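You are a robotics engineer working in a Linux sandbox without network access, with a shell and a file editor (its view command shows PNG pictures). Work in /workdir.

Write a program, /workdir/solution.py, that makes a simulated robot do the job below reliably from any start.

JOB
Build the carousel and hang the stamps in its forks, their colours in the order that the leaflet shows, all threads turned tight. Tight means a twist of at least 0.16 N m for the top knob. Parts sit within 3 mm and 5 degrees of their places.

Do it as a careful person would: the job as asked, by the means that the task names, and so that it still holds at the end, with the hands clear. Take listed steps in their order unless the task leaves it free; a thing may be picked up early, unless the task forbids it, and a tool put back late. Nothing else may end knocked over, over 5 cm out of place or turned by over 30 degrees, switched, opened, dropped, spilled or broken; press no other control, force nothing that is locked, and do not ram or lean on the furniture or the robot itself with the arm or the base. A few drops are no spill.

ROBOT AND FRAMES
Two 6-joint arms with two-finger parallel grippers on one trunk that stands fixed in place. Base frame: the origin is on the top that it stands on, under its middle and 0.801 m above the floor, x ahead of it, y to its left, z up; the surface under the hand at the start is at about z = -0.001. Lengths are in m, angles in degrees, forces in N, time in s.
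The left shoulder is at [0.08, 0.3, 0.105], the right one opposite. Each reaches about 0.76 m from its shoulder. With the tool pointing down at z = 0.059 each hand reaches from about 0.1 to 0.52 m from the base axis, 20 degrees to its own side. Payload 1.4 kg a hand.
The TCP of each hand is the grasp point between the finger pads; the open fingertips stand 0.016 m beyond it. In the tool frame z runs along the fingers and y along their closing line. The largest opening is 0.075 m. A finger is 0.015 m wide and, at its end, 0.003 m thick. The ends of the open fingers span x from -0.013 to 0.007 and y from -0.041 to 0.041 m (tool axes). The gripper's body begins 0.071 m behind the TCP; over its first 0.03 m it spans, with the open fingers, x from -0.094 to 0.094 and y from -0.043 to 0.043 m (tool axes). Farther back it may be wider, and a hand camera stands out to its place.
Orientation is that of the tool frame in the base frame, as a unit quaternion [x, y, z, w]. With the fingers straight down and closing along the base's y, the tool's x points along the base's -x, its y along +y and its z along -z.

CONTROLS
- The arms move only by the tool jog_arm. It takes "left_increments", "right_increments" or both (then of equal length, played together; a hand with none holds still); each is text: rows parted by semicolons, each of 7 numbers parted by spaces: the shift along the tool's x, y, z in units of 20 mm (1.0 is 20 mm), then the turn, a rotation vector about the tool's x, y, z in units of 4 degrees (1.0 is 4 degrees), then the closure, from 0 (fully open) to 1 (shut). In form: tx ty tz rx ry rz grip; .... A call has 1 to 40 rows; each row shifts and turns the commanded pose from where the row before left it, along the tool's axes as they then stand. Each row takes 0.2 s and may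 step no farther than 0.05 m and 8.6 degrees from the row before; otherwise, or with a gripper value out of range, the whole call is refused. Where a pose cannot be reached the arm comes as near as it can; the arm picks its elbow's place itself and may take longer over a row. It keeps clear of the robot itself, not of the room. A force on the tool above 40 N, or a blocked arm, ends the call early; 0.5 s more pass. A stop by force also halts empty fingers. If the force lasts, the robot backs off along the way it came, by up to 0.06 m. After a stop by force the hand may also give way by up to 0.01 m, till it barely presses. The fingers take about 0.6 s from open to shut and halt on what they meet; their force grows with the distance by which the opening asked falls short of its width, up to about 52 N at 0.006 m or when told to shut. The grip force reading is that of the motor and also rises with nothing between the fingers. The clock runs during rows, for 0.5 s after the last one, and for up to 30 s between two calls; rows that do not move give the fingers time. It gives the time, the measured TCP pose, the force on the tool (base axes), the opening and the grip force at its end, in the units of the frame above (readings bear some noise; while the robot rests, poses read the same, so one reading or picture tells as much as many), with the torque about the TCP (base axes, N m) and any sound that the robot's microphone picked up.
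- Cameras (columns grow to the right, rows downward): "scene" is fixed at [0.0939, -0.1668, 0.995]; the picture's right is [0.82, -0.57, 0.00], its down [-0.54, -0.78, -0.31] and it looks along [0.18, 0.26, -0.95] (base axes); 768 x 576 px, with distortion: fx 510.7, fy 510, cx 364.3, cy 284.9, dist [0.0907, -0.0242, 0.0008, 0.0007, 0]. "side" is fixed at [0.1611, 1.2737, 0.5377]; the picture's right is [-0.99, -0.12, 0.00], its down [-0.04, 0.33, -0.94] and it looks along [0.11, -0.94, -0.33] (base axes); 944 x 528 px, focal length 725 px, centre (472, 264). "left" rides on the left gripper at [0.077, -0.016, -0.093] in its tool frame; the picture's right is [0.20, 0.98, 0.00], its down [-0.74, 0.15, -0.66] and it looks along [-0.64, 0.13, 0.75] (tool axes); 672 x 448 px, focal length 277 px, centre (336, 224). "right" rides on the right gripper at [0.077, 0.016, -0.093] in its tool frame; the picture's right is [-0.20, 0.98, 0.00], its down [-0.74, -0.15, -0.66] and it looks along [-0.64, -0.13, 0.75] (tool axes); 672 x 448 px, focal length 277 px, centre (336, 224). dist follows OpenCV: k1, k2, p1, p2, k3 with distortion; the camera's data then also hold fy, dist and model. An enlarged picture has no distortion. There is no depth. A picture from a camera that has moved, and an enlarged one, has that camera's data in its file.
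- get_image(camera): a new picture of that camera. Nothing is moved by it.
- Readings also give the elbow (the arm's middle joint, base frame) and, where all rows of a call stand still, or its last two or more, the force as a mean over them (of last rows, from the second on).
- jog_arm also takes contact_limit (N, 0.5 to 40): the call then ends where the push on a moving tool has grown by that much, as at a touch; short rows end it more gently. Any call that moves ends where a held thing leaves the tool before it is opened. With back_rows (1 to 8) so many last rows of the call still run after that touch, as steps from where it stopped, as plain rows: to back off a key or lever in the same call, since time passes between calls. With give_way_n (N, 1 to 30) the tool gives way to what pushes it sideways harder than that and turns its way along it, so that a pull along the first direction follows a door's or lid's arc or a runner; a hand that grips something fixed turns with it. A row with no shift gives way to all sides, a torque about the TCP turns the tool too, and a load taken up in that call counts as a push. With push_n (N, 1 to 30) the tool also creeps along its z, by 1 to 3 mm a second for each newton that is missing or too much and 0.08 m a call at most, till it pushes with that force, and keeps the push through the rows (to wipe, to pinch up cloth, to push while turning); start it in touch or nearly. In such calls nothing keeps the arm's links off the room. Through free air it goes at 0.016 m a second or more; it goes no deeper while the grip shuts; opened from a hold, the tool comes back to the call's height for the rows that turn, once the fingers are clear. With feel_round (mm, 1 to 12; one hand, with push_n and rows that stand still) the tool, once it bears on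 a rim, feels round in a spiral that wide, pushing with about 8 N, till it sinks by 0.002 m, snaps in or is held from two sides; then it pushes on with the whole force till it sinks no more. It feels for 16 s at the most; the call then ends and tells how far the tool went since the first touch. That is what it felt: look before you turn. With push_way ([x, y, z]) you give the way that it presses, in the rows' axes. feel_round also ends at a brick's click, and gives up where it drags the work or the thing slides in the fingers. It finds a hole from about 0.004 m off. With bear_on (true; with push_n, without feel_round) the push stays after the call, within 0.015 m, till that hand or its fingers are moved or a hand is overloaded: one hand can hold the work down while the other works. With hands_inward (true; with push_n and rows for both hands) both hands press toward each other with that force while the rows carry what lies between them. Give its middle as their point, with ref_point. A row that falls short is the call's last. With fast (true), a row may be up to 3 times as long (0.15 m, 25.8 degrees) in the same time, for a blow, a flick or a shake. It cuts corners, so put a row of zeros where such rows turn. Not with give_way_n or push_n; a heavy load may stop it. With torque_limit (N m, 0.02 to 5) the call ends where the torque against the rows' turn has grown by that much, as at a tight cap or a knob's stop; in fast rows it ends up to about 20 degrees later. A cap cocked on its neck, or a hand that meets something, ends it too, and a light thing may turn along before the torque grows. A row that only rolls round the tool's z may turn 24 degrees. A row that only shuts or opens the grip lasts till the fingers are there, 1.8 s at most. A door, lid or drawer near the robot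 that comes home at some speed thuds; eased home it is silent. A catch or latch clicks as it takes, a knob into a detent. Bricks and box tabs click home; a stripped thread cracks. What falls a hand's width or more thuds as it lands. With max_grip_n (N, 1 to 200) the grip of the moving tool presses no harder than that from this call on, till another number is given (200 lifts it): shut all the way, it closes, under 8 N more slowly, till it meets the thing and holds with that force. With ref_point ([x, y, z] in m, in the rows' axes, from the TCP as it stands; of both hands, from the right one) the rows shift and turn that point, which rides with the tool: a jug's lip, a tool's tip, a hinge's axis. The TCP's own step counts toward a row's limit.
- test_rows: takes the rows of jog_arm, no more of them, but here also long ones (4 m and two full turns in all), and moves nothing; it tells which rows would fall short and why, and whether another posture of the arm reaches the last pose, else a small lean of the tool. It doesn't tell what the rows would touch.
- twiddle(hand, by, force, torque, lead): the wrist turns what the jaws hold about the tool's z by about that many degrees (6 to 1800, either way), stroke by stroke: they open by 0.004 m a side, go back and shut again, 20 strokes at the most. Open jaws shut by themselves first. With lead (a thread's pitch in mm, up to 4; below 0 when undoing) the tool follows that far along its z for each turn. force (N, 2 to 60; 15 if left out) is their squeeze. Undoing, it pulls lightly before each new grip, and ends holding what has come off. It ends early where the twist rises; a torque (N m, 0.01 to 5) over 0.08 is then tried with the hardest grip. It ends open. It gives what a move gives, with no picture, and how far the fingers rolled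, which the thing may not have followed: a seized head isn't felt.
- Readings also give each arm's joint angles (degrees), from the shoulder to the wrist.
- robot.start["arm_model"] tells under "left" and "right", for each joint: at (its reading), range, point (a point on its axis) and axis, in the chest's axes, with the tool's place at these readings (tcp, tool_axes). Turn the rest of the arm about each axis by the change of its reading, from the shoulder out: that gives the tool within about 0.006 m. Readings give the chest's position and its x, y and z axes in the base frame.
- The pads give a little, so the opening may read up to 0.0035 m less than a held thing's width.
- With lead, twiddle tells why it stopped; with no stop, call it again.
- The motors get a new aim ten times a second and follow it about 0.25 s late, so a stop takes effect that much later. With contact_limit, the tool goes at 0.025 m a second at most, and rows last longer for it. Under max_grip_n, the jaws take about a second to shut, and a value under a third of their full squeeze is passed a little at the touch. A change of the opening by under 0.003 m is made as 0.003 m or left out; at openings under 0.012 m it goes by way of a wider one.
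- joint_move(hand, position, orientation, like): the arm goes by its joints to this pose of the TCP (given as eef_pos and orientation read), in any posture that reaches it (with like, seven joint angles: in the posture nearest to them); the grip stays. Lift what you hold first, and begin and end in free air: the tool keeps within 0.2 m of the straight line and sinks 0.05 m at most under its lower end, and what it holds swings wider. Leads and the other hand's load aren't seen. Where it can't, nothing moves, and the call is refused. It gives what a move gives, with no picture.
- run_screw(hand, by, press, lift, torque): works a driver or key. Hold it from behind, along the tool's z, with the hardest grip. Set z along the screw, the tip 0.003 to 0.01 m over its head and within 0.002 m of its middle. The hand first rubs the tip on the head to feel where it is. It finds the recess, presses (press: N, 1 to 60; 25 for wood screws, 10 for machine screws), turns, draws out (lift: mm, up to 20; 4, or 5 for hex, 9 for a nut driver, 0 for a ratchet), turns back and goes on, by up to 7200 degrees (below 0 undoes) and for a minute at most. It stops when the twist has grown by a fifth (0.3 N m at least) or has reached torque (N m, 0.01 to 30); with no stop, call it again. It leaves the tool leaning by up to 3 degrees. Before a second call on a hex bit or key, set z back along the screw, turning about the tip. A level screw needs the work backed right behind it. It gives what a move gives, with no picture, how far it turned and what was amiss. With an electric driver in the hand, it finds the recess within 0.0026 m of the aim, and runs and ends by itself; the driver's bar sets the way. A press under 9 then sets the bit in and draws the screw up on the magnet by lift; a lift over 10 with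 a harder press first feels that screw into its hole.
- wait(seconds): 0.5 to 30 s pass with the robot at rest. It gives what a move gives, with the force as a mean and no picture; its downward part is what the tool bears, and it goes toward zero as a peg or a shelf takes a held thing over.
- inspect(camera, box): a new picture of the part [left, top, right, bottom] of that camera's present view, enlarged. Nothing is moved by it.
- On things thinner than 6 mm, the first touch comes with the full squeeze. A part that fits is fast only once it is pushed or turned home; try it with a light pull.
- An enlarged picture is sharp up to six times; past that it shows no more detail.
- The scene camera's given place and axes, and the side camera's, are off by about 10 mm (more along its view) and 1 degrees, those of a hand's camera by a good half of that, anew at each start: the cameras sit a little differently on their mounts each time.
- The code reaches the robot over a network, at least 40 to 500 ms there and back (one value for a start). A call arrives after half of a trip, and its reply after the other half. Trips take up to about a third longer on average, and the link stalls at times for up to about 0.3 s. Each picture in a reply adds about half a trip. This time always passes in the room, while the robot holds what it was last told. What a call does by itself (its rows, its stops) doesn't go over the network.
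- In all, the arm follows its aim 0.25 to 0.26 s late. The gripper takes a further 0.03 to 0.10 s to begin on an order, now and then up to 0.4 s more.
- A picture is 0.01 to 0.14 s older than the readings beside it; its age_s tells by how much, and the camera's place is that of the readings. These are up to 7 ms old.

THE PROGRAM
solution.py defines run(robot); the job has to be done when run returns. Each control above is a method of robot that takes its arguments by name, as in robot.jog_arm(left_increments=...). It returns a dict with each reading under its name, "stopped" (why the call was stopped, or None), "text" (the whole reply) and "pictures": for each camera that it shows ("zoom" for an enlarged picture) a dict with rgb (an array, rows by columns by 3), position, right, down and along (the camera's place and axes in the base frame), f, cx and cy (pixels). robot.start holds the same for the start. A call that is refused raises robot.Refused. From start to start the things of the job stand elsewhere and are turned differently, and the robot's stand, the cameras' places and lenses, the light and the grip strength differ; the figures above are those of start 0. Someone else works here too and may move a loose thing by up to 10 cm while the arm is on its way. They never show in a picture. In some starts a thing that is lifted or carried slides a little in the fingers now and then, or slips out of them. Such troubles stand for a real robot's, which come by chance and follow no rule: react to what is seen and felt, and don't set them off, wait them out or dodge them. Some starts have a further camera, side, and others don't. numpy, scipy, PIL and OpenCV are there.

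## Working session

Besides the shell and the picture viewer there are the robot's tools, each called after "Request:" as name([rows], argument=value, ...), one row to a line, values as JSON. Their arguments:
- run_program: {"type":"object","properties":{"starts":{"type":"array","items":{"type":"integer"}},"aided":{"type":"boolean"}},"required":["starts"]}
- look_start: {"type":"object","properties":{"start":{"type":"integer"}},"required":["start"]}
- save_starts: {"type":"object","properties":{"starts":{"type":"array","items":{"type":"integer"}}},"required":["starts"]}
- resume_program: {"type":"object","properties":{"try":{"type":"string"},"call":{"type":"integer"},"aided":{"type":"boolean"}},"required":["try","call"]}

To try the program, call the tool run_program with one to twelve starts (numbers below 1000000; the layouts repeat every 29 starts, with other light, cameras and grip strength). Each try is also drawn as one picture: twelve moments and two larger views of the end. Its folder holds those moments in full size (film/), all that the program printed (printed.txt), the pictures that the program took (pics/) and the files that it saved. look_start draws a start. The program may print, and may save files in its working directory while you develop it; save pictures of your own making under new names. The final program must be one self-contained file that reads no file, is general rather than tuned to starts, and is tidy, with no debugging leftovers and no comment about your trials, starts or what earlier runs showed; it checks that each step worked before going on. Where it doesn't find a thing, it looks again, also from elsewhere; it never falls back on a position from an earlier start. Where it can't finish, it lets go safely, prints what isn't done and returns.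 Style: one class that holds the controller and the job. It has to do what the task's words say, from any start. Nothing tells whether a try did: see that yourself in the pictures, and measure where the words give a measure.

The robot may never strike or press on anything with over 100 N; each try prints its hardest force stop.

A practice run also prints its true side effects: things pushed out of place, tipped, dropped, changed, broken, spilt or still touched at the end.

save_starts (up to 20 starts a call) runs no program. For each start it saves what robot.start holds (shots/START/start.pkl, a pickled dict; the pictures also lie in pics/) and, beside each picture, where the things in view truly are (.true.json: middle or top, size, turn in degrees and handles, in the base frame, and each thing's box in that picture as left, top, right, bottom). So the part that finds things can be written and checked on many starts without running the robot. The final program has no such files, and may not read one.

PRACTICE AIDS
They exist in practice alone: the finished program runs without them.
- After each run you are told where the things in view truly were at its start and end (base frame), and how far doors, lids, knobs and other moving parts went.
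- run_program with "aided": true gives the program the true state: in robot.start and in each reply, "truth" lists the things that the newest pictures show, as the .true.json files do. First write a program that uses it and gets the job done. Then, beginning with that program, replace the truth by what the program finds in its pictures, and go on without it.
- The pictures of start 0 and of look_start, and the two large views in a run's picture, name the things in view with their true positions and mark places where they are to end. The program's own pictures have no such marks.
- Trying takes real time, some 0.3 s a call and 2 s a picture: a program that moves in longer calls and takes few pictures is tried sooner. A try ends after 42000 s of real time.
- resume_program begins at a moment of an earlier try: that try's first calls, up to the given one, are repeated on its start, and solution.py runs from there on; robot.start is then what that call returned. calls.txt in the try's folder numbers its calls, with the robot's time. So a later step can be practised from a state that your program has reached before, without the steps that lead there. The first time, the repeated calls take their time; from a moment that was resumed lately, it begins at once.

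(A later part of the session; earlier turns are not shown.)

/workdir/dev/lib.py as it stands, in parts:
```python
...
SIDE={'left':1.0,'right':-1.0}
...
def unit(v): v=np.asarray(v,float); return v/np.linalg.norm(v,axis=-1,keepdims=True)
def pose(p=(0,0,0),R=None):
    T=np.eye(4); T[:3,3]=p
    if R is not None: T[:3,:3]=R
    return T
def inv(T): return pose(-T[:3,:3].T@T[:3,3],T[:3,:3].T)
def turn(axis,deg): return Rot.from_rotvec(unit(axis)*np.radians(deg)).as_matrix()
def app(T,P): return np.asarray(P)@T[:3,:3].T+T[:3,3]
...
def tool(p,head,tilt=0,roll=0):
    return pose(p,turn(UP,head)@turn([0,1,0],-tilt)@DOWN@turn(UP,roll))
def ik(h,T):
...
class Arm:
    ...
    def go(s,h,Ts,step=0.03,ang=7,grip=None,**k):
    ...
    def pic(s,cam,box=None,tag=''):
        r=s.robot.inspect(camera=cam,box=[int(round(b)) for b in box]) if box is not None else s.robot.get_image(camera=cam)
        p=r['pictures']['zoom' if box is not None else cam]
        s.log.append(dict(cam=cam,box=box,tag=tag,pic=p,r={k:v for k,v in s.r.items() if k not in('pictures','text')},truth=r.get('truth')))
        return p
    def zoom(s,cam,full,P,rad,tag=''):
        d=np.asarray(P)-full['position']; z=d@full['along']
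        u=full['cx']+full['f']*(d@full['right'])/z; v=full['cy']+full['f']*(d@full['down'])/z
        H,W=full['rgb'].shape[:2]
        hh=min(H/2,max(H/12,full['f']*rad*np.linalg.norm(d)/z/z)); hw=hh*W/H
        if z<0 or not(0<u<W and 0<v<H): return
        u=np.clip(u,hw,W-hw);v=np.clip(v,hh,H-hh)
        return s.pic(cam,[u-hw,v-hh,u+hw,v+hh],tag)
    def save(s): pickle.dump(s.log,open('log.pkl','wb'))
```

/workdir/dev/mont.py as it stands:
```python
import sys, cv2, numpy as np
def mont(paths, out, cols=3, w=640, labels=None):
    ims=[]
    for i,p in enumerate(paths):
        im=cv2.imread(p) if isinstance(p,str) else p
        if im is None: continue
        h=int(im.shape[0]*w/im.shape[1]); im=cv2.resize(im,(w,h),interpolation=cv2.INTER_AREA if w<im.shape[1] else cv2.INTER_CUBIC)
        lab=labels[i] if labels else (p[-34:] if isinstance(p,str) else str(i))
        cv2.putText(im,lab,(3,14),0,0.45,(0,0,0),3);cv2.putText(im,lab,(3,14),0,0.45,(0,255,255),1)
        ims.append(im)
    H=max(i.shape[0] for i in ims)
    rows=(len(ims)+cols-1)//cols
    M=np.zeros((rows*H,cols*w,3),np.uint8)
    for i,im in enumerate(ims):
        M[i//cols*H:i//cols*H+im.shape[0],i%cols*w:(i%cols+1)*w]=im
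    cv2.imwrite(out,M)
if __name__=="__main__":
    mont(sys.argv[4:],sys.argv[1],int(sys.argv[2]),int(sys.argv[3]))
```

```bash
cd /workdir; df -h . | tail -1; cat > dev/sfm.py <<'EOF'
import sys; sys.path.insert(0,'/workdir/dev')
from lib import *
import cv2
from scipy.optimize import least_squares
import scipy.sparse as sp, scipy.sparse.linalg as spl
def camT(p):
    R=np.stack([p['right'],p['down'],p['along']],1); U,_,V=np.linalg.svd(R)
    return pose(p['position'],U@V)
def run(d):
    L=pickle.load(open(d+'/log.pkl','rb'))
    L=[l for i,l in enumerate(L) if l['cam'] in SIDE or (l['cam']=='scene' and l['box'] is not None)]
    sift=cv2.SIFT_create(2500,contrastThreshold=0.012)
    F=[];cid=[];Ts=[]
    for l in L:
        p=l['pic'];k,de=sift.detectAndCompute(cv2.cvtColor(p['rgb'],cv2.COLOR_RGB2GRAY),None)
        uv=np.array([a.pt for a in k])+OFF
        de=np.sqrt(de/de.sum(1,keepdims=True))
        F.append(((uv-[p['cx'],p['cy']])/p['f'],de,p['f'],uv))
        if l['cam']=='scene' and cid and L[len(cid)-1]['cam']=='scene': cid.append(cid[-1])
        else: cid.append(len(Ts));Ts.append(camT(p))
    obs=[];X=[]
    for i in range(len(L)):
        for j in range(i):
            if cid[i]==cid[j]: continue
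            A,B=Ts[cid[i]],Ts[cid[j]]
            if np.linalg.norm(A[:3,3]-B[:3,3])<0.04: continue
            S=F[i][1]@F[j][1].T
            b=S.argmax(1); s1=S.max(1); S[np.arange(len(b)),b]=-1; s2=S.max(1)
            g=np.where(np.sqrt(2-2*s1+1e-6)<0.75*np.sqrt(2-2*s2+1e-6))[0]
            if L[i]['cam']==L[j]['cam']: g=g[np.linalg.norm(F[i][3][g]-F[j][3][b[g]],axis=1)>4]
            if len(g)<15: continue
            a=F[i][0][g];c=F[j][0][b[g]]
            ra=unit(np.c_[a,np.ones(len(a))]@A[:3,:3].T);rb=unit(np.c_[c,np.ones(len(a))]@B[:3,:3].T)
            w=B[:3,3]-A[:3,3];k=(ra*rb).sum(1)
            ta=((ra@w)-k*(rb@w))/(1-k*k);tb=(k*(ra@w)-(rb@w))/(1-k*k)
            Pa=A[:3,3]+ra*ta[:,None];Pb=B[:3,3]+rb*tb[:,None]
            ok=(ta>0.08)&(tb>0.08)&(ta<1.5)&(tb<1.5)&(np.linalg.norm(Pa-Pb,axis=1)<0.06*(ta+tb))&(k<0.99)
            if ok.sum()<12: continue
            E,m=cv2.findEssentialMat(a[ok],c[ok],np.eye(3),cv2.RANSAC,0.999,0.004)
            if m is None or m.sum()<10: continue
            idx=np.where(ok)[0][m.ravel()>0]
            if len(idx)>60: idx=np.random.choice(idx,60,replace=False)
            for n in idx:
                obs.append([(cid[i],*a[n],min(F[i][2],800)),(cid[j],*c[n],min(800,F[j][2]))]);X.append((Pa[n]+Pb[n])/2)
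    obs=np.array(obs);X=np.array(X);T=np.array(Ts);T0=T.copy()
    ci=obs[:,:,0].astype(int);nc=len(T)
    for it in range(40):
        R=T[ci][...,:3,:3];C=T[ci][...,:3,3]
        Q=np.einsum('nkji,nkj->nki',R,X[:,None]-C); f=obs[:,:,3:4]
        r=(Q[...,:2]/Q[...,2:]-obs[:,:,1:3])*f
        e=np.linalg.norm(r.reshape(-1,4),axis=1); sc=max(0.5,20*0.7**it)
        w=np.sqrt(1/(1+(e/sc)**2))*(Q[...,2].min(1)>0.03)
        Jq=np.zeros((len(X),2,2,3));Jq[...,0,0]=Jq[...,1,1]=1/Q[...,2];Jq[...,:,2]=-Q[...,:2]/Q[...,2:]**2;Jq*=f[...,None]*w[:,None,None,None]
        Jx=Jq@R.transpose(0,1,3,2); D=X[:,None]-C
        Jc=np.concatenate([-Jx,np.cross(Jx,D[:,:,None,:])],-1)
        r=r*w[:,None,None]
        V=np.linalg.inv(np.einsum('nkai,nkaj->nij',Jx,Jx)+np.eye(3)*100)
        Wm=np.einsum('nkai,nkaj->nkij',Jc,Jx);gx=np.einsum('nkai,nka->ni',Jx,r);gc=np.einsum('nkai,nka->nki',Jc,r)
        H=np.zeros((nc,nc,6,6));g=np.zeros((nc,6))
        for k in range(2):
            np.add.at(H,(ci[:,k],ci[:,k]),np.einsum('nai,naj->nij',Jc[:,k],Jc[:,k]))
            np.add.at(g,ci[:,k],gc[:,k]-np.einsum('nij,nj->ni',Wm[:,k]@V,gx))
            for m in range(2): np.add.at(H,(ci[:,k],ci[:,m]),-Wm[:,k]@V@Wm[:,m].transpose(0,2,1))
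        H=H.transpose(0,2,1,3).reshape(nc*6,nc*6)
        pw=np.tile([1/0.01**2]*3+[1/0.15**2]*3,nc)
        dv=np.c_[T[:,:3,3]-T0[:,:3,3],Rot.from_matrix(T[:,:3,:3]@T0[:,:3,:3].transpose(0,2,1)).as_rotvec()].ravel()
        dc=-np.linalg.solve(H+np.diag(pw),g.ravel()+pw*dv).reshape(nc,6)
        X-=np.einsum('nij,nj->ni',V,gx+np.einsum('nkij,nki->nj',Wm,dc[ci]))
        T[:,:3,3]+=dc[:,:3];T[:,:3,:3]=Rot.from_rotvec(dc[:,3:]).as_matrix()@T[:,:3,:3]
    good=e<1
    print(d,len(X),good.mean(),np.median(e))
    cnt=np.bincount(ci[good].ravel(),minlength=nc)
    out=[dict(cam=l['cam'],r=l['r'],T0=T0[c],T=T[c],n=cnt[c]) for l,c in zip(L,cid)]
    pickle.dump((out,X[good]),open(d+'/sfm.pkl','wb'))
OFF=0.25
if __name__=='__main__':
    for d in sys.argv[1:]: run(d)
EOF
time python3 dev/sfm.py runs/004_start0 runs/004_start1 runs/004_start12
python3 - <<'EOF'
import sys; sys.path.insert(0,'/workdir/dev')
from lib import *
np.set_printoptions(suppress=True,precision=1,linewidth=150)
out,X=pickle.load(open('runs/004_start0/sfm.pkl','rb'))
for o in out[:61:3]:
    T,T0=o['T'],o['T0']
    print(o['cam'],o['n'],(T[:3,3]-T0[:3,3])*1000,np.degrees(Rot.from_matrix(T[:3,:3]@T0[:3,:3].T).as_rotvec()),o['r'].get(o['cam']+'_joint angles'))
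EOF
```

```text
/dev/vda        252G  1.8G   80G   3% /
runs/004_start0 11631 0.8187602097841974 0.2146111790149561
runs/004_start1 8873 0.8043502761185619 0.21710981196619758
runs/004_start12 4701 0.8302488832163369 0.20820226131594302
left 78 [-1.5 10.7 -6.6] [2.1 3.2 2.2] [14.5, -21.6, 0.0, 126.4, 54.8, 61.7, -84.8]
left 64 [ 0.1 -4.4  2.8] [1.8 2.2 2.1] [2.0, -2.9, 0.0, 105.9, 70.5, 90.9, -4.6]
left 63 [  9.  -10.8  -8.5] [-0.5  1.3  2. ] [-38.2, 7.3, 0.0, 95.7, 72.4, 91.1, -0.6]
left 658 [ 2.8  2.8 -8.8] [4.4 1.  3.1] [52.9, -2.2, 0.0, 95.6, 49.5, 81.4, 22.1]
left 215 [ 2.7 -5.8  4.2] [1.6 2.6 2.1] [-3.1, 15.0, 0.0, 81.2, 81.5, 89.1, 2.6]
left 245 [ 0.5  3.6 16.8] [5.6 4.6 3.4] [43.2, -24.1, 0.0, 115.7, 49.7, 69.2, -12.4]
left 412 [ 0.1  3.6 -2.4] [4.4 0.  2.1] [49.9, 1.0, 0.0, 87.7, 81.7, 90.6, 8.9]
left 513 [-6.7 -0.8 -2.3] [0.8 3.7 2.7] [-1.8, -2.2, 0.0, 99.8, 55.1, 55.7, -49.2]
left 312 [-5.1  8.7 -1.2] [3.  2.5 2.6] [23.0, -5.9, 0.0, 89.0, 82.9, 74.0, -75.4]
left 210 [ 0.8 -2.1  0.4] [2.4 1.9 2.2] [14.1, 7.6, 0.0, 88.8, 72.1, 97.6, 6.8]
right 354 [-1.1 -1.3  0.9] [ 0.  -2.1  1.8] [-3.1, 5.2, 0.0, 75.1, 69.2, 79.5, -25.5]
right 280 [-5.1  3.1  1.8] [ 0.9 -2.7  1.9] [36.0, -12.8, 0.0, 117.0, 57.7, 97.4, 52.2]
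right 486 [-4.2  3.4  1.7] [ 0.6 -2.2  1.5] [23.3, 4.9, 0.0, 89.1, 63.5, 107.9, -3.4]
right 81 [ 1.3 -0.2  1.4] [ 0.7 -2.   1.5] [-5.9, -16.4, 0.0, 120.0, 73.4, 87.9, -75.2]
right 292 [-4.8  2.6  1.3] [ 0.2 -1.6  1.4] [6.5, -1.5, 0.0, 78.6, 65.5, 115.1, -8.1]
right 22 [-0.5  0.5 -5.9] [ 1.9 -3.6 -0. ] [55.6, 4.8, 0.0, 89.6, 63.8, 69.7, -55.5]
right 316 [ 2.3 -1.5  3.8] [ 0.3 -2.1  1.6] [3.4, -25.0, 0.0, 113.6, 74.0, 74.7, -72.3]
right 233 [1.8 0.1 0.2] [ 0.3 -2.5  1.8] [-1.4, -11.5, 0.0, 114.6, 62.2, 74.0, -60.6]
right 331 [-0.3  1.1  0.5] [ 0.5 -2.3  1.8] [10.1, -17.1, 0.0, 105.1, 72.8, 89.9, -33.1]
right 53 [-2.6  3.4 -3. ] [ 0.1 -1.5  1.9] [-27.7, 20.8, 0.0, 59.5, 78.0, 115.0, 33.1]
scene 2656 [ 1.8 -9.3  5. ] [ 1.  -0.7 -0.2] None
real	0m46.081s
user	1m17.537s
sys	0m2.406s
```

```bash
cd /workdir; cat > dev/fiterr.py <<'EOF'
import sys; sys.path.insert(0,'/workdir/dev')
from lib import *
from scipy.optimize import least_squares
np.set_printoptions(suppress=True,precision=2,linewidth=170)
def axes(h,q):
    s=SIDE[h]; T=pose([0.06,0.3*s,0.105]); A=[]
    def rot(T,ax,d):
        A.append((T[:3,3].copy(),T[:3,:3]@np.array(ax,float))); return T@pose(R=turn(ax,d))
    T=rot(T,[0,0,1],-s*q[0])@pose([0.02,0,0])
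    T=rot(T,[0,1,0],q[1])@pose([0,0,0.264])
    T=rot(T,[0,1,0],q[2])@pose([-0.06,0,0.245])
    T=rot(T,[0,1,0],q[3])@pose([0,0,0.0741])
    T=rot(T,[-1,0,0],s*(q[4]-90))
    T=rot(T,[0,0,1],-s*q[5])@pose([0.044,0,0.1663])
    return T,np.array([a[0] for a in A]),np.array([a[1] for a in A])
def about(p,a,d): R=turn(a,d); return pose(p-R@p,R)
def small(x): return pose(x[:3]/1000,Rot.from_rotvec(np.radians(x[3:6])).as_matrix())
for d in sys.argv[1:]:
    out,X=pickle.load(open(d+'/sfm.pkl','rb'))
    for h in SIDE:
        O=[o for o in out if o['cam']==h and o['n']>120]
        for o in O:
            T=pose(o['r'][h+'_eef_pos'],Rot.from_quat(o['r'][h+'_orientation']).as_matrix())
            o['q']=ik(h,T)[0]; F,o['P'],o['A']=axes(h,o['q']); assert np.abs(F-T).max()<1e-3,(F,T)
            P=o['P'];A=o['A']
            M=[(1.0,(P[1]+P[2])/2,1),(0.9,(P[2]+P[3])/2,2),(0.45,P[3]*.5+P[4]*.5,3),(0.35,P[4],4),(0.7,app(T,[-0.04,0,-0.09]),5)]
            o['tau']=np.array([sum(A[j]@np.cross(c-P[j],[0,0,-9.8*m]) for m,c,k in M if k>=j) for j in range(6)])
        for name,use in (('offs',[1,0,0,0]),('flex',[1,1,0,0]),('flex+play',[1,1,0,1]),('gain',[1,0,1,0]),('all',[1,1,1,1])):
            def res(x,raw=False):
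                r=[]
                for o in O:
                    dq=x[13:19]+use[1]*x[19:25]*o['tau']+use[2]*x[25:31]*np.radians(o['q']-[0,0,90,70,90,0])+use[3]*x[31:37]*np.tanh(o['tau']/0.05)
                    T=o['T0']@small(x[7:13])
                    for j in range(5,-1,-1): T=about(o['P'][j],o['A'][j],dq[j])@T
                    T=small(x[:6])@T; T[:3,3]*=1+x[6]/100
                    r.append(np.r_[(T[:3,3]-o['T'][:3,3])*1000,np.degrees(Rot.from_matrix(T[:3,:3]@o['T'][:3,:3].T).as_rotvec())*4])
                r=np.array(r)
                return r if raw else np.r_[r.ravel(),x*0.03,x[13:]*0.1]
            s=least_squares(res,np.zeros(37),loss='soft_l1',f_scale=0.5,max_nfev=25); r=res(s.x,True)
            print(d[-3:],h,len(O),name,'rms mm %.2f deg %.3f'%(np.sqrt((r[:,:3]**2).mean()),np.sqrt((r[:,3:]**2).mean())/4))
            if name in('offs','flex','all'): print('     W',s.x[:7],'cam',s.x[7:13],'off',s.x[13:19],*([s.x[19:25]] if use[1] else []),*([s.x[25:31],s.x[31:]] if use[2] else []))
EOF
time python3 dev/fiterr.py runs/004_start0 runs/004_start1
```

```text
rt0 left 20 offs rms mm 3.03 deg 0.460
     W [ 7.58  6.26 -7.4   0.49 -1.84 -2.25 -0.18] cam [-2.41 -4.06 -0.18 -0.1   0.1   0.13] off [ 2.26  0.87  0.29  3.4   1.26 -2.21]
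rt0 left 20 flex rms mm 3.04 deg 0.438
     W [ 7.63  6.31 -6.04  0.44 -1.89 -2.29 -0.22] cam [-2.98 -5.21  1.   -0.31  0.29 -0.08] off [ 2.29  1.03 -0.11  3.53  1.22 -1.95] [-0.   -0.01  0.06  0.21  2.35 -0.65]
rt0 left 20 flex+play rms mm 3.03 deg 0.437
rt0 left 20 gain rms mm 3.03 deg 0.437
rt0 left 20 all rms mm 3.04 deg 0.434
     W [ 6.44  4.06 -8.22  0.42 -1.88 -2.16  0.67] cam [-2.95 -2.72  0.38 -0.31  0.28  0.02] off [ 2.03 -0.15  0.5   2.97  1.17 -2.01] [-0.    0.17  0.03 -0.14 -0.44 -0.02] [ 0.32 -1.84 -0.87 -0.46 -1.16  0.13] [ 0.   -0.15  0.5   0.15  0.03 -0.39]
rt0 right 21 offs rms mm 0.85 deg 0.171
     W [-1.29  5.72 -1.14  1.09 -1.16  0.38 -0.2 ] cam [-0.57  4.51 -6.13 -0.04  0.45 -0.02] off [ 0.12  0.49  0.27 -1.68 -0.62 -1.16]
rt0 right 21 flex rms mm 0.83 deg 0.172
     W [-1.13  5.5  -0.54  1.1  -1.25  0.42 -0.29] cam [-0.61  4.   -5.8  -0.08  0.46 -0.03] off [ 0.06  0.5  -0.5  -1.67 -0.6  -1.16] [-0.    0.02  0.14  0.08  0.53  1.59]
rt0 right 21 flex+play rms mm 0.82 deg 0.168
rt0 right 21 gain rms mm 0.85 deg 0.161
rt0 right 21 all rms mm 0.78 deg 0.158
     W [-0.75  3.73  1.51  1.07 -1.28  0.48 -0.76] cam [-2.25  3.49 -5.88 -0.09  0.94 -0.62] off [ 0.02  0.26 -0.93 -2.57 -0.56 -0.39] [-0.    0.06  0.39  0.35 -0.76  0.01] [ 0.05 -0.13  0.2   0.88  0.17 -0.06] [-0.    0.26 -0.93  0.68  0.16  0.28]
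rt1 left 21 offs rms mm 0.98 deg 0.173
     W [ 0.4  -0.43  3.74 -0.16 -0.98  0.22  0.01] cam [-6.25 -0.62  9.08  0.91 -0.36  0.61] off [ 0.25  0.58  0.82  0.41 -0.09 -0.04]
rt1 left 21 flex rms mm 0.95 deg 0.149
     W [ 0.55 -0.07  5.9  -0.17 -1.06  0.18 -0.09] cam [-4.84 -2.03 10.35  0.76 -0.84  1.12] off [ 0.3   0.37  0.87  0.2  -0.14 -0.7 ] [-0.    0.05  0.01  0.44  1.81  1.85]
rt1 left 21 flex+play rms mm 0.95 deg 0.145
rt1 left 21 gain rms mm 0.97 deg 0.140
rt1 left 21 all rms mm 0.95 deg 0.129
     W [ 1.27  2.03  8.92 -0.17 -1.08  0.06 -0.79] cam [-5.43 -3.29 10.66  0.69 -0.67  0.88] off [ 0.45 -0.12  1.06  0.02 -0.13 -0.43] [ 0.    0.23 -0.28  0.8  -2.44  0.04] [-0.18 -0.92  0.57  0.34 -1.38 -0.13] [-0.   -0.12  1.06  0.03  0.17  0.83]
rt1 right 17 offs rms mm 0.67 deg 0.145
     W [ 0.96 -5.03  0.88 -0.17 -0.36 -0.29 -0.24] cam [ 0.1   0.09  8.2   0.19 -0.76  0.47] off [-0.04  0.35 -0.43  1.04  2.17  1.08]
rt1 right 17 flex rms mm 0.64 deg 0.105
     W [ 1.16 -5.42  0.56 -0.13 -0.52 -0.21 -0.37] cam [-0.24 -0.6   9.1   0.05 -0.72  0.42] off [-0.08  0.43 -3.43  1.67  2.18  1.16] [ 0.    0.03  0.5  -0.33  1.44  1.75]
rt1 right 17 flex+play rms mm 0.65 deg 0.092
rt1 right 17 gain rms mm 0.68 deg 0.116
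rt1 right 17 all rms mm 0.59 deg 0.092
     W [ 0.59 -3.68 -2.56 -0.1  -0.49 -0.29  0.22] cam [-0.56 -0.58  9.59  0.03 -0.53  0.22] off [ 0.03  0.83 -2.    2.26  2.18  1.35] [-0.   -0.23  0.54 -0.84 -1.64  0.02] [-0.15  1.58 -0.32 -0.79  0.92 -0.06] [ 0.    0.83 -2.    0.14  0.16  0.37]
real	0m35.117s
user	0m35.269s
sys	0m0.032s
```

```bash
cd /workdir; cat >> dev/lib.py <<'EOF'
def fk(h,q):
    s=SIDE[h]; T=pose([0.06,0.3*s,0.105])
    for ax,d,o in (([0,0,1],-s*q[0],[0.02,0,0]),([0,1,0],q[1],[0,0,0.264]),([0,1,0],q[2],[-0.06,0,0.245]),([0,1,0],q[3],[0,0,0.0741]),([-1,0,0],s*(q[4]-90),[0,0,0]),([0,0,1],-s*q[5],[0.044,0,0.1663])):
        T=T@pose(R=turn(ax,d))@pose(o)
    return T
def swing(a,h,T,**k):
    q0=ik(h,a.cmd[h])[0];q1,m=ik(h,T); assert m>0,(q1,m)
    n=int(np.abs(q1-q0).max()/6)+1
    return a.go(h,[fk(h,q0+(q1-q0)*i/n) for i in range(1,n)]+[T],step=0.045,ang=8.3,**k)
def polar(h,az,r,z,tilt,dh=0,roll=0):
    return tool([0.06+r*np.cos(np.radians(az)),0.3*SIDE[h]+r*np.sin(np.radians(az)),z],az+dh,tilt,roll)
def azim(h,p): return np.degrees(np.arctan2(p[1]-0.3*SIDE[h],p[0]-0.06))
import sys
def quiet(): sys.stdout=open('log.txt','w',buffering=1)
EOF
cat > dev/e2.py <<'EOF'
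def run(robot):
    quiet()
    a=Arm(robot)
    for h in SIDE:
        s=SIDE[h]; az=azim(h,a.cmd[h][:3,3])
        swing(a,h,polar(h,az,0.25,0.16,5))
        a.pic(h,[224,130,448,280],'tips')
        swing(a,h,polar(h,115*s,0.2,0.16,10))
        a.pic(h,[224,130,448,280],'tips')
        a.pic(h)
    full=a.pic('scene')
    tr=a.log[-1]['truth']
    foot=np.array([t['centre'] for t in tr if t['name']=='carousel foot'][0])
    for dy in (-0.3,0,0.3):
        a.zoom('scene',full,[foot[0]-0.05,foot[1]+dy,0.0],0.2,'tile')
    a.zoom('scene',full,[foot[0]+0.25,foot[1]-0.08,0.2],0.13,'leaflet')
    for t in tr:
        if t['name'] in('spacer tube','top knob','carousel foot','large wheel','small wheel') or t.get('tilt'):
            a.zoom('scene',full,t['centre'],0.1,t['name'])
    a.zoom('scene',full,np.mean([t['centre'] for t in tr if t['name']=='office stamp'],0),0.12,'stamps')
    a.save()
EOF
cat dev/lib.py dev/e2.py > solution.py
python3 - <<'EOF'
import pickle,numpy as np,cv2
out,X=pickle.load(open('runs/004_start0/sfm.pkl','rb'))
im=np.full((800,1700,3),255,np.uint8)
for v in np.arange(0,1.01,.1):
    cv2.line(im,(int(v*800),0),(int(v*800),800),(220,220,220));cv2.line(im,(0,int(v*800)),(1700,int(v*800)),(220,220,220));cv2.line(im,(880+int(v*800),0),(880+int(v*800),800),(220,220,220))
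for p in X:
    c=tuple(int(x) for x in cv2.applyColorMap(np.uint8([[np.clip(p[2]*600+20,0,255)]]),cv2.COLORMAP_JET)[0,0])
    if 0<p[0]<1: cv2.circle(im,(int(p[0]*800),int(480-p[1]*800)),1,c,-1);cv2.circle(im,(880+int((p[0]-0.2*(p[1]-0.09))*800),int(720-p[2]*800)),1,c,-1)
cv2.imwrite('dev/m1.png',im)
EOF
```

```text
(no output)
```

View /workdir/dev/m1.png

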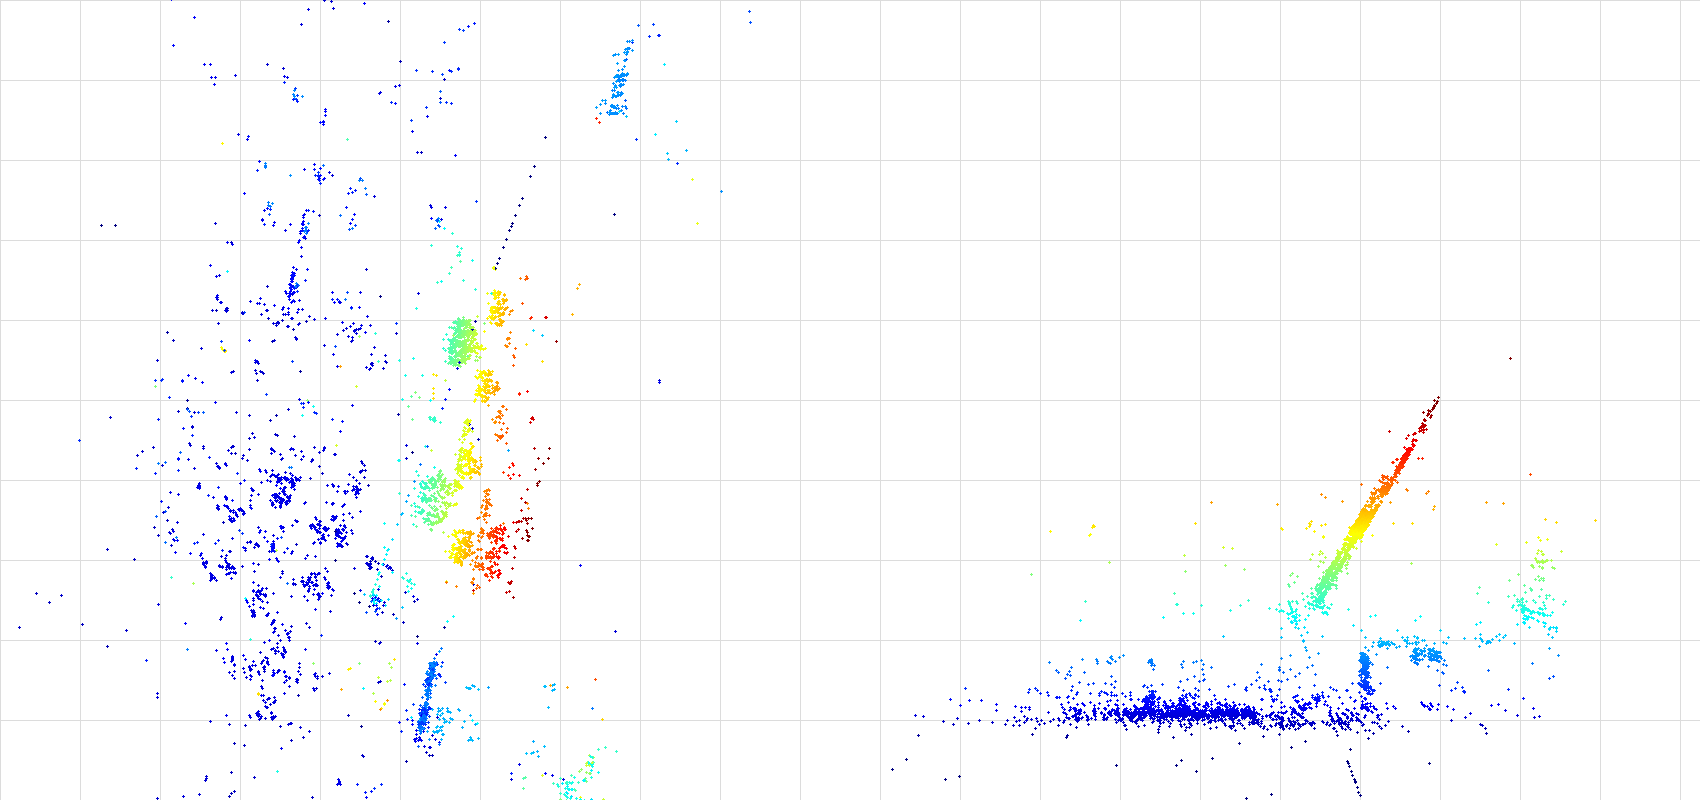

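Request:
run_program(starts=[4,5,6,7,8,9], aided=true)

```text
start 4: the program ran to its end; ended at 21 s after 22 calls; force stops 0; side effects: none; picture: runs/005_start4/film.png
truly, at the start (base frame, m): carousel foot middle [0.303, -0.081, 0.098], turned -110.0 degrees; spacer tube middle [0.153, -0.284, 0.036], turned 95.0 degrees; large wheel middle [0.283, -0.27, 0.011], turned -106.0 degrees; office stamp middle [0.406, 0.099, 0.036], turned 46.0 degrees; office stamp middle [0.422, 0.172, 0.036], turned -105.0 degrees; office stamp middle [0.374, 0.259, 0.036], turned -105.0 degrees; office stamp middle [0.308, 0.276, 0.036], turned -105.0 degrees; office stamp middle [0.293, 0.158, 0.036], turned 5.0 degrees; office stamp middle [0.32, 0.05, 0.036], turned -105.0 degrees; spacer tube middle [0.156, -0.417, 0.036], turned 92.0 degrees; small wheel middle [0.269, -0.429, 0.011], turned -106.0 degrees; office stamp middle [0.44, 0.242, 0.036], turned -105.0 degrees; office stamp middle [0.346, 0.14, 0.036], turned -2.0 degrees; office stamp middle [0.254, 0.067, 0.036], turned -105.0 degrees; office stamp middle [0.356, 0.19, 0.036], turned -105.0 degrees; top knob middle [0.147, -0.127, 0.011], turned -110.0 degrees
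truly, at the end (base frame, m): carousel foot middle [0.303, -0.081, 0.098], turned -110.0 degrees; spacer tube middle [0.153, -0.284, 0.036], turned 95.0 degrees; large wheel middle [0.283, -0.27, 0.011], turned -106.0 degrees; office stamp middle [0.406, 0.099, 0.036], turned 46.0 degrees; office stamp middle [0.422, 0.172, 0.036], turned -105.0 degrees; office stamp middle [0.374, 0.259, 0.036], turned -105.0 degrees; office stamp middle [0.308, 0.276, 0.036], turned -105.0 degrees; office stamp middle [0.293, 0.158, 0.036], turned 5.0 degrees; office stamp middle [0.32, 0.05, 0.036], turned -105.0 degrees; spacer tube middle [0.156, -0.417, 0.036], turned 92.0 degrees; small wheel middle [0.269, -0.429, 0.011], turned -106.0 degrees; office stamp middle [0.44, 0.242, 0.036], turned -105.0 degrees; office stamp middle [0.346, 0.14, 0.036], turned -2.0 degrees; office stamp middle [0.254, 0.067, 0.036], turned -105.0 degrees; office stamp middle [0.356, 0.19, 0.036], turned -105.0 degrees; top knob middle [0.147, -0.127, 0.011], turned -110.0 degrees

start 5: the program ran to its end; ended at 15 s after 22 calls; force stops 0; side effects: none; picture: runs/005_start5/film.png
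truly, at the start (base frame, m): carousel foot middle [0.273, 0.163, 0.101], turned -161.0 degrees; spacer tube middle [0.1, -0.177, 0.032], turned -93.0 degrees; large wheel middle [0.265, -0.027, 0.015], turned -90.0 degrees; office stamp middle [0.238, 0.398, 0.04], turned 165.0 degrees; office stamp middle [0.301, 0.444, 0.04], turned -90.0 degrees; office stamp middle [0.233, 0.516, 0.04], turned -90.0 degrees; office stamp middle [0.185, 0.513, 0.04], turned 22.0 degrees; office stamp middle [0.165, 0.372, 0.04], turned -90.0 degrees; office stamp middle [0.233, 0.3, 0.04], turned -90.0 degrees; spacer tube middle [0.201, -0.182, 0.04], turned -99.0 degrees; small wheel middle [0.294, -0.185, 0.015], turned -90.0 degrees; office stamp middle [0.301, 0.516, 0.04], turned -90.0 degrees; office stamp middle [0.165, 0.444, 0.04], turned -90.0 degrees; office stamp middle [0.165, 0.3, 0.04], turned -90.0 degrees; office stamp middle [0.233, 0.444, 0.04], turned -90.0 degrees; top knob middle [0.05, -0.156, 0.011], turned 72.0 degrees
truly, at the end (base frame, m): carousel foot middle [0.273, 0.163, 0.101], turned -161.0 degrees; spacer tube middle [0.1, -0.177, 0.032], turned -93.0 degrees; large wheel middle [0.265, -0.027, 0.015], turned -90.0 degrees; office stamp middle [0.238, 0.398, 0.04], turned 165.0 degrees; office stamp middle [0.301, 0.444, 0.04], turned -90.0 degrees; office stamp middle [0.233, 0.516, 0.04], turned -90.0 degrees; office stamp middle [0.185, 0.513, 0.04], turned 22.0 degrees; office stamp middle [0.165, 0.372, 0.04], turned -90.0 degrees; office stamp middle [0.233, 0.3, 0.04], turned -90.0 degrees; spacer tube middle [0.201, -0.182, 0.04], turned -99.0 degrees; small wheel middle [0.294, -0.185, 0.015], turned -90.0 degrees; office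 stamp middle [0.301, 0.516, 0.04], turned -90.0 degrees; office stamp middle [0.165, 0.444, 0.04], turned -90.0 degrees; office stamp middle [0.165, 0.3, 0.04], turned -90.0 degrees; office stamp middle [0.233, 0.444, 0.04], turned -90.0 degrees; top knob middle [0.05, -0.156, 0.011], turned 72.0 degrees

start 6: the program ran to its end; ended at 18 s after 23 calls; force stops 0; side effects: none; picture: runs/005_start6/film.png
truly, at the start (base frame, m): carousel foot middle [0.304, 0.118, 0.095], turned -85.0 degrees; spacer tube middle [0.16, -0.096, 0.033], turned -29.0 degrees; large wheel middle [0.289, -0.057, 0.008], turned -90.0 degrees; office stamp middle [0.275, 0.343, 0.033], turned -60.0 degrees; office stamp middle [0.334, 0.454, 0.033], turned 134.0 degrees; office stamp middle [0.242, 0.49, 0.033], turned 41.0 degrees; office stamp middle [0.195, 0.49, 0.033], turned -90.0 degrees; office stamp middle [0.339, 0.348, 0.033], turned 19.0 degrees; office stamp middle [0.261, 0.273, 0.033], turned -90.0 degrees; spacer tube middle [0.219, -0.192, 0.033], turned 53.0 degrees; small wheel middle [0.318, -0.214, 0.008], turned -90.0 degrees; office stamp middle [0.265, 0.402, 0.033], turned -164.0 degrees; office stamp middle [0.203, 0.439, 0.033], turned -154.0 degrees; office stamp middle [0.363, 0.188, 0.003], turned -142.0 degrees; office stamp middle [0.214, 0.359, 0.033], turned 111.0 degrees; postage label printer print button middle [0.535, -0.234, 0.088], slid to -0.0 (shut 0.0, open 0.002)
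truly, at the end (base frame, m): carousel foot middle [0.304, 0.118, 0.095], turned -85.0 degrees; spacer tube middle [0.16, -0.096, 0.033], turned -29.0 degrees; large wheel middle [0.289, -0.057, 0.008], turned -90.0 degrees; office stamp middle [0.275, 0.343, 0.033], turned -60.0 degrees; office stamp middle [0.334, 0.454, 0.033], turned 134.0 degrees; office stamp middle [0.242, 0.49, 0.033], turned 41.0 degrees; office stamp middle [0.195, 0.49, 0.033], turned -90.0 degrees; office stamp middle [0.339, 0.348, 0.033], turned 19.0 degrees; office stamp middle [0.261, 0.273, 0.033], turned -90.0 degrees; spacer tube middle [0.219, -0.192, 0.033], turned 53.0 degrees; small wheel middle [0.318, -0.214, 0.008], turned -90.0 degrees; office stamp middle [0.265, 0.402, 0.033], turned -164.0 degrees; office stamp middle [0.203, 0.439, 0.033], turned -154.0 degrees; office stamp middle [0.363, 0.188, 0.003], turned -142.0 degrees; office stamp middle [0.214, 0.359, 0.033], turned 111.0 degrees; top knob middle [0.16, 0.196, 0.008], turned -54.0 degrees
truly, parts that move: postage label printer print button slides from 0 (shut) to 2 (open) mm: -0 at the start, -0 to -0 on the way, -0 at the end

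start 7: the program ran to its end; ended at 22 s after 23 calls; force stops 0; side effects: none; picture: runs/005_start7/film.png
truly, at the start (base frame, m): carousel foot middle [0.278, 0.178, 0.097], turned -7.0 degrees; spacer tube middle [0.113, 0.065, 0.028], turned 104.0 degrees; large wheel middle [0.31, -0.031, 0.011], turned -8.0 degrees; office stamp middle [0.305, 0.362, 0.036], turned 98.0 degrees; office stamp middle [0.324, 0.434, 0.036], turned -96.0 degrees; office stamp middle [0.281, 0.517, 0.036], turned -94.0 degrees; office stamp middle [0.233, 0.531, 0.036], turned -94.0 degrees; office stamp middle [0.221, 0.387, 0.036], turned 110.0 degrees; office stamp middle [0.168, 0.558, 0.028], turned 62.0 degrees; spacer tube middle [0.158, -0.199, 0.036], turned -95.0 degrees; small wheel middle [0.286, -0.208, 0.011], turned -97.0 degrees; office stamp middle [0.349, 0.512, 0.036], turned -94.0 degrees; office stamp middle [0.208, 0.449, 0.036], turned -94.0 degrees; office stamp middle [0.406, 0.295, 0.005], turned -89.0 degrees; office stamp middle [0.276, 0.445, 0.036], turned -94.0 degrees; top knob middle [0.13, 0.189, 0.011], turned 174.0 degrees
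truly, at the end (base frame, m): carousel foot middle [0.278, 0.178, 0.097], turned -7.0 degrees; spacer tube middle [0.113, 0.065, 0.028], turned 104.0 degrees; large wheel middle [0.31, -0.031, 0.011], turned -8.0 degrees; office stamp middle [0.305, 0.362, 0.036], turned 98.0 degrees; office stamp middle [0.324, 0.434, 0.036], turned -96.0 degrees; office stamp middle [0.281, 0.517, 0.036], turned -94.0 degrees; office stamp middle [0.233, 0.531, 0.036], turned -94.0 degrees; office stamp middle [0.221, 0.387, 0.036], turned 110.0 degrees; office stamp middle [0.168, 0.558, 0.028], turned 62.0 degrees; spacer tube middle [0.158, -0.199, 0.036], turned -95.0 degrees; small wheel middle [0.286, -0.208, 0.011], turned -97.0 degrees; office stamp middle [0.349, 0.512, 0.036], turned -94.0 degrees; office stamp middle [0.208, 0.449, 0.036], turned -94.0 degrees; office stamp middle [0.406, 0.295, 0.005], turned -89.0 degrees; office stamp middle [0.276, 0.445, 0.036], turned -94.0 degrees; top knob middle [0.13, 0.189, 0.011], turned 174.0 degrees

start 8: the program ran to its end; ended at 16 s after 22 calls; force stops 0; side effects: none; picture: runs/005_start8/film.png
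truly, at the start (base frame, m): carousel foot middle [0.306, -0.026, 0.096], turned -96.0 degrees; spacer tube middle [0.139, -0.358, 0.001], turned 96.0 degrees; large wheel middle [0.319, -0.211, 0.01], turned -94.0 degrees; office stamp middle [0.346, 0.212, 0.035], turned -14.0 degrees; office stamp middle [0.388, 0.259, 0.035], turned -94.0 degrees; office stamp middle [0.33, 0.308, 0.035], turned -180.0 degrees; office stamp middle [0.263, 0.351, 0.035], turned -160.0 degrees; office stamp middle [0.259, 0.214, 0.035], turned 128.0 degrees; office stamp middle [0.401, 0.108, 0.035], turned 153.0 degrees; spacer tube middle [0.213, -0.394, 0.035], turned 122.0 degrees; small wheel middle [0.364, -0.394, 0.01], turned -14.0 degrees; office stamp middle [0.391, 0.309, 0.035], turned -28.0 degrees; office stamp middle [0.262, 0.283, 0.035], turned 98.0 degrees; office stamp middle [0.243, 0.125, 0.035], turned -94.0 degrees; office stamp middle [0.32, 0.264, 0.035], turned -94.0 degrees; top knob middle [0.197, -0.162, 0.017], turned 30.0 degrees
truly, at the end (base frame, m): carousel foot middle [0.306, -0.026, 0.096], turned -96.0 degrees; spacer tube middle [0.139, -0.358, 0.001], turned 96.0 degrees; large wheel middle [0.319, -0.211, 0.01], turned -94.0 degrees; office stamp middle [0.346, 0.212, 0.035], turned -14.0 degrees; office stamp middle [0.388, 0.259, 0.035], turned -94.0 degrees; office stamp middle [0.33, 0.308, 0.035], turned -180.0 degrees; office stamp middle [0.263, 0.351, 0.035], turned -160.0 degrees; office stamp middle [0.259, 0.214, 0.035], turned 128.0 degrees; office stamp middle [0.401, 0.108, 0.035], turned 153.0 degrees; spacer tube middle [0.213, -0.394, 0.035], turned 122.0 degrees; small wheel middle [0.364, -0.394, 0.01], turned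 -14.0 degrees; office stamp middle [0.391, 0.309, 0.035], turned -28.0 degrees; office stamp middle [0.262, 0.283, 0.035], turned 98.0 degrees; office stamp middle [0.243, 0.125, 0.035], turned -94.0 degrees; office stamp middle [0.32, 0.264, 0.035], turned -94.0 degrees; top knob middle [0.197, -0.162, 0.017], turned 30.0 degrees

start 9: the program ran to its end; ended at 15 s after 22 calls; force stops 0; side effects: none; picture: runs/005_start9/film.png
truly, at the start (base frame, m): carousel foot middle [0.326, 0.229, 0.094], turned -45.0 degrees; spacer tube middle [0.161, 0.017, 0.025], turned 43.0 degrees; large wheel middle [0.308, 0.036, 0.008], turned -93.0 degrees; office stamp middle [0.318, 0.445, 0.033], turned 147.0 degrees; office stamp middle [0.352, 0.521, 0.033], turned 164.0 degrees; office stamp middle [0.308, 0.583, 0.033], turned -93.0 degrees; office stamp middle [0.239, 0.602, 0.033], turned -47.0 degrees; office stamp middle [0.232, 0.443, 0.033], turned -93.0 degrees; office stamp middle [0.296, 0.368, 0.033], turned -93.0 degrees; spacer tube middle [0.23, -0.132, 0.033], turned -93.0 degrees; small wheel middle [0.329, -0.122, 0.008], turned -93.0 degrees; office stamp middle [0.376, 0.579, 0.033], turned -93.0 degrees; office stamp middle [0.376, 0.468, 0.033], turned -32.0 degrees; office stamp middle [0.228, 0.371, 0.033], turned -93.0 degrees; office stamp middle [0.304, 0.511, 0.033], turned -93.0 degrees; top knob middle [0.188, 0.249, 0.007], turned 176.0 degrees
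truly, at the end (base frame, m): carousel foot middle [0.326, 0.229, 0.094], turned -45.0 degrees; spacer tube middle [0.161, 0.017, 0.025], turned 43.0 degrees; large wheel middle [0.308, 0.036, 0.008], turned -93.0 degrees; office stamp middle [0.318, 0.445, 0.033], turned 147.0 degrees; office stamp middle [0.352, 0.521, 0.033], turned 164.0 degrees; office stamp middle [0.308, 0.583, 0.033], turned -93.0 degrees; office stamp middle [0.239, 0.602, 0.033], turned -47.0 degrees; office stamp middle [0.232, 0.443, 0.033], turned -93.0 degrees; office stamp middle [0.296, 0.368, 0.033], turned -93.0 degrees; spacer tube middle [0.23, -0.132, 0.033], turned -93.0 degrees; small wheel middle [0.329, -0.122, 0.008], turned -93.0 degrees; office stamp middle [0.376, 0.579, 0.033], turned -93.0 degrees; office stamp middle [0.376, 0.468, 0.033], turned -32.0 degrees; office stamp middle [0.228, 0.371, 0.033], turned -93.0 degrees; office stamp middle [0.304, 0.511, 0.033], turned -93.0 degrees; top knob middle [0.188, 0.249, 0.007], turned 176.0 degrees
```

```bash
cd /workdir; ls -la --time-style=full-iso runs/005*/log.pkl | cut -c30-; cat runs/005*/log.txt; python3 - <<'EOF'
import sys; sys.path.insert(0,'dev')
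import pickle,numpy as np,cv2
from mont import mont
A=[];B=[];C=[];lb=[]
for s in (4,5,6,7,8,9):
    L=pickle.load(open(f'runs/005_start{s}/log.pkl','rb'))
    for l in L:
        im=l['pic']['rgb'][...,::-1].copy()
        if l['tag']=='leaflet': A.append(im)
        if l['tag'] in('spacer tube','top knob','office stamp'): B.append(im[288-150:288+150,384-150:384+150].copy());lb.append(f"{s} {l['tag']}")
mont(A,'dev/m1.png',3,640); mont(B,'dev/m2.png',7,260,lb)
EOF
```

```text
0621 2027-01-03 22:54:32.481640238 +0000 runs/005_start4/log.pkl
0621 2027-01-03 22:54:16.589639568 +0000 runs/005_start5/log.pkl
2089 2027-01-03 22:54:18.109639632 +0000 runs/005_start6/log.pkl
0763 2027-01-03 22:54:20.605639737 +0000 runs/005_start7/log.pkl
0621 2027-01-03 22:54:30.609640159 +0000 runs/005_start8/log.pkl
0621 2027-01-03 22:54:15.941639540 +0000 runs/005_start9/log.pkl
```

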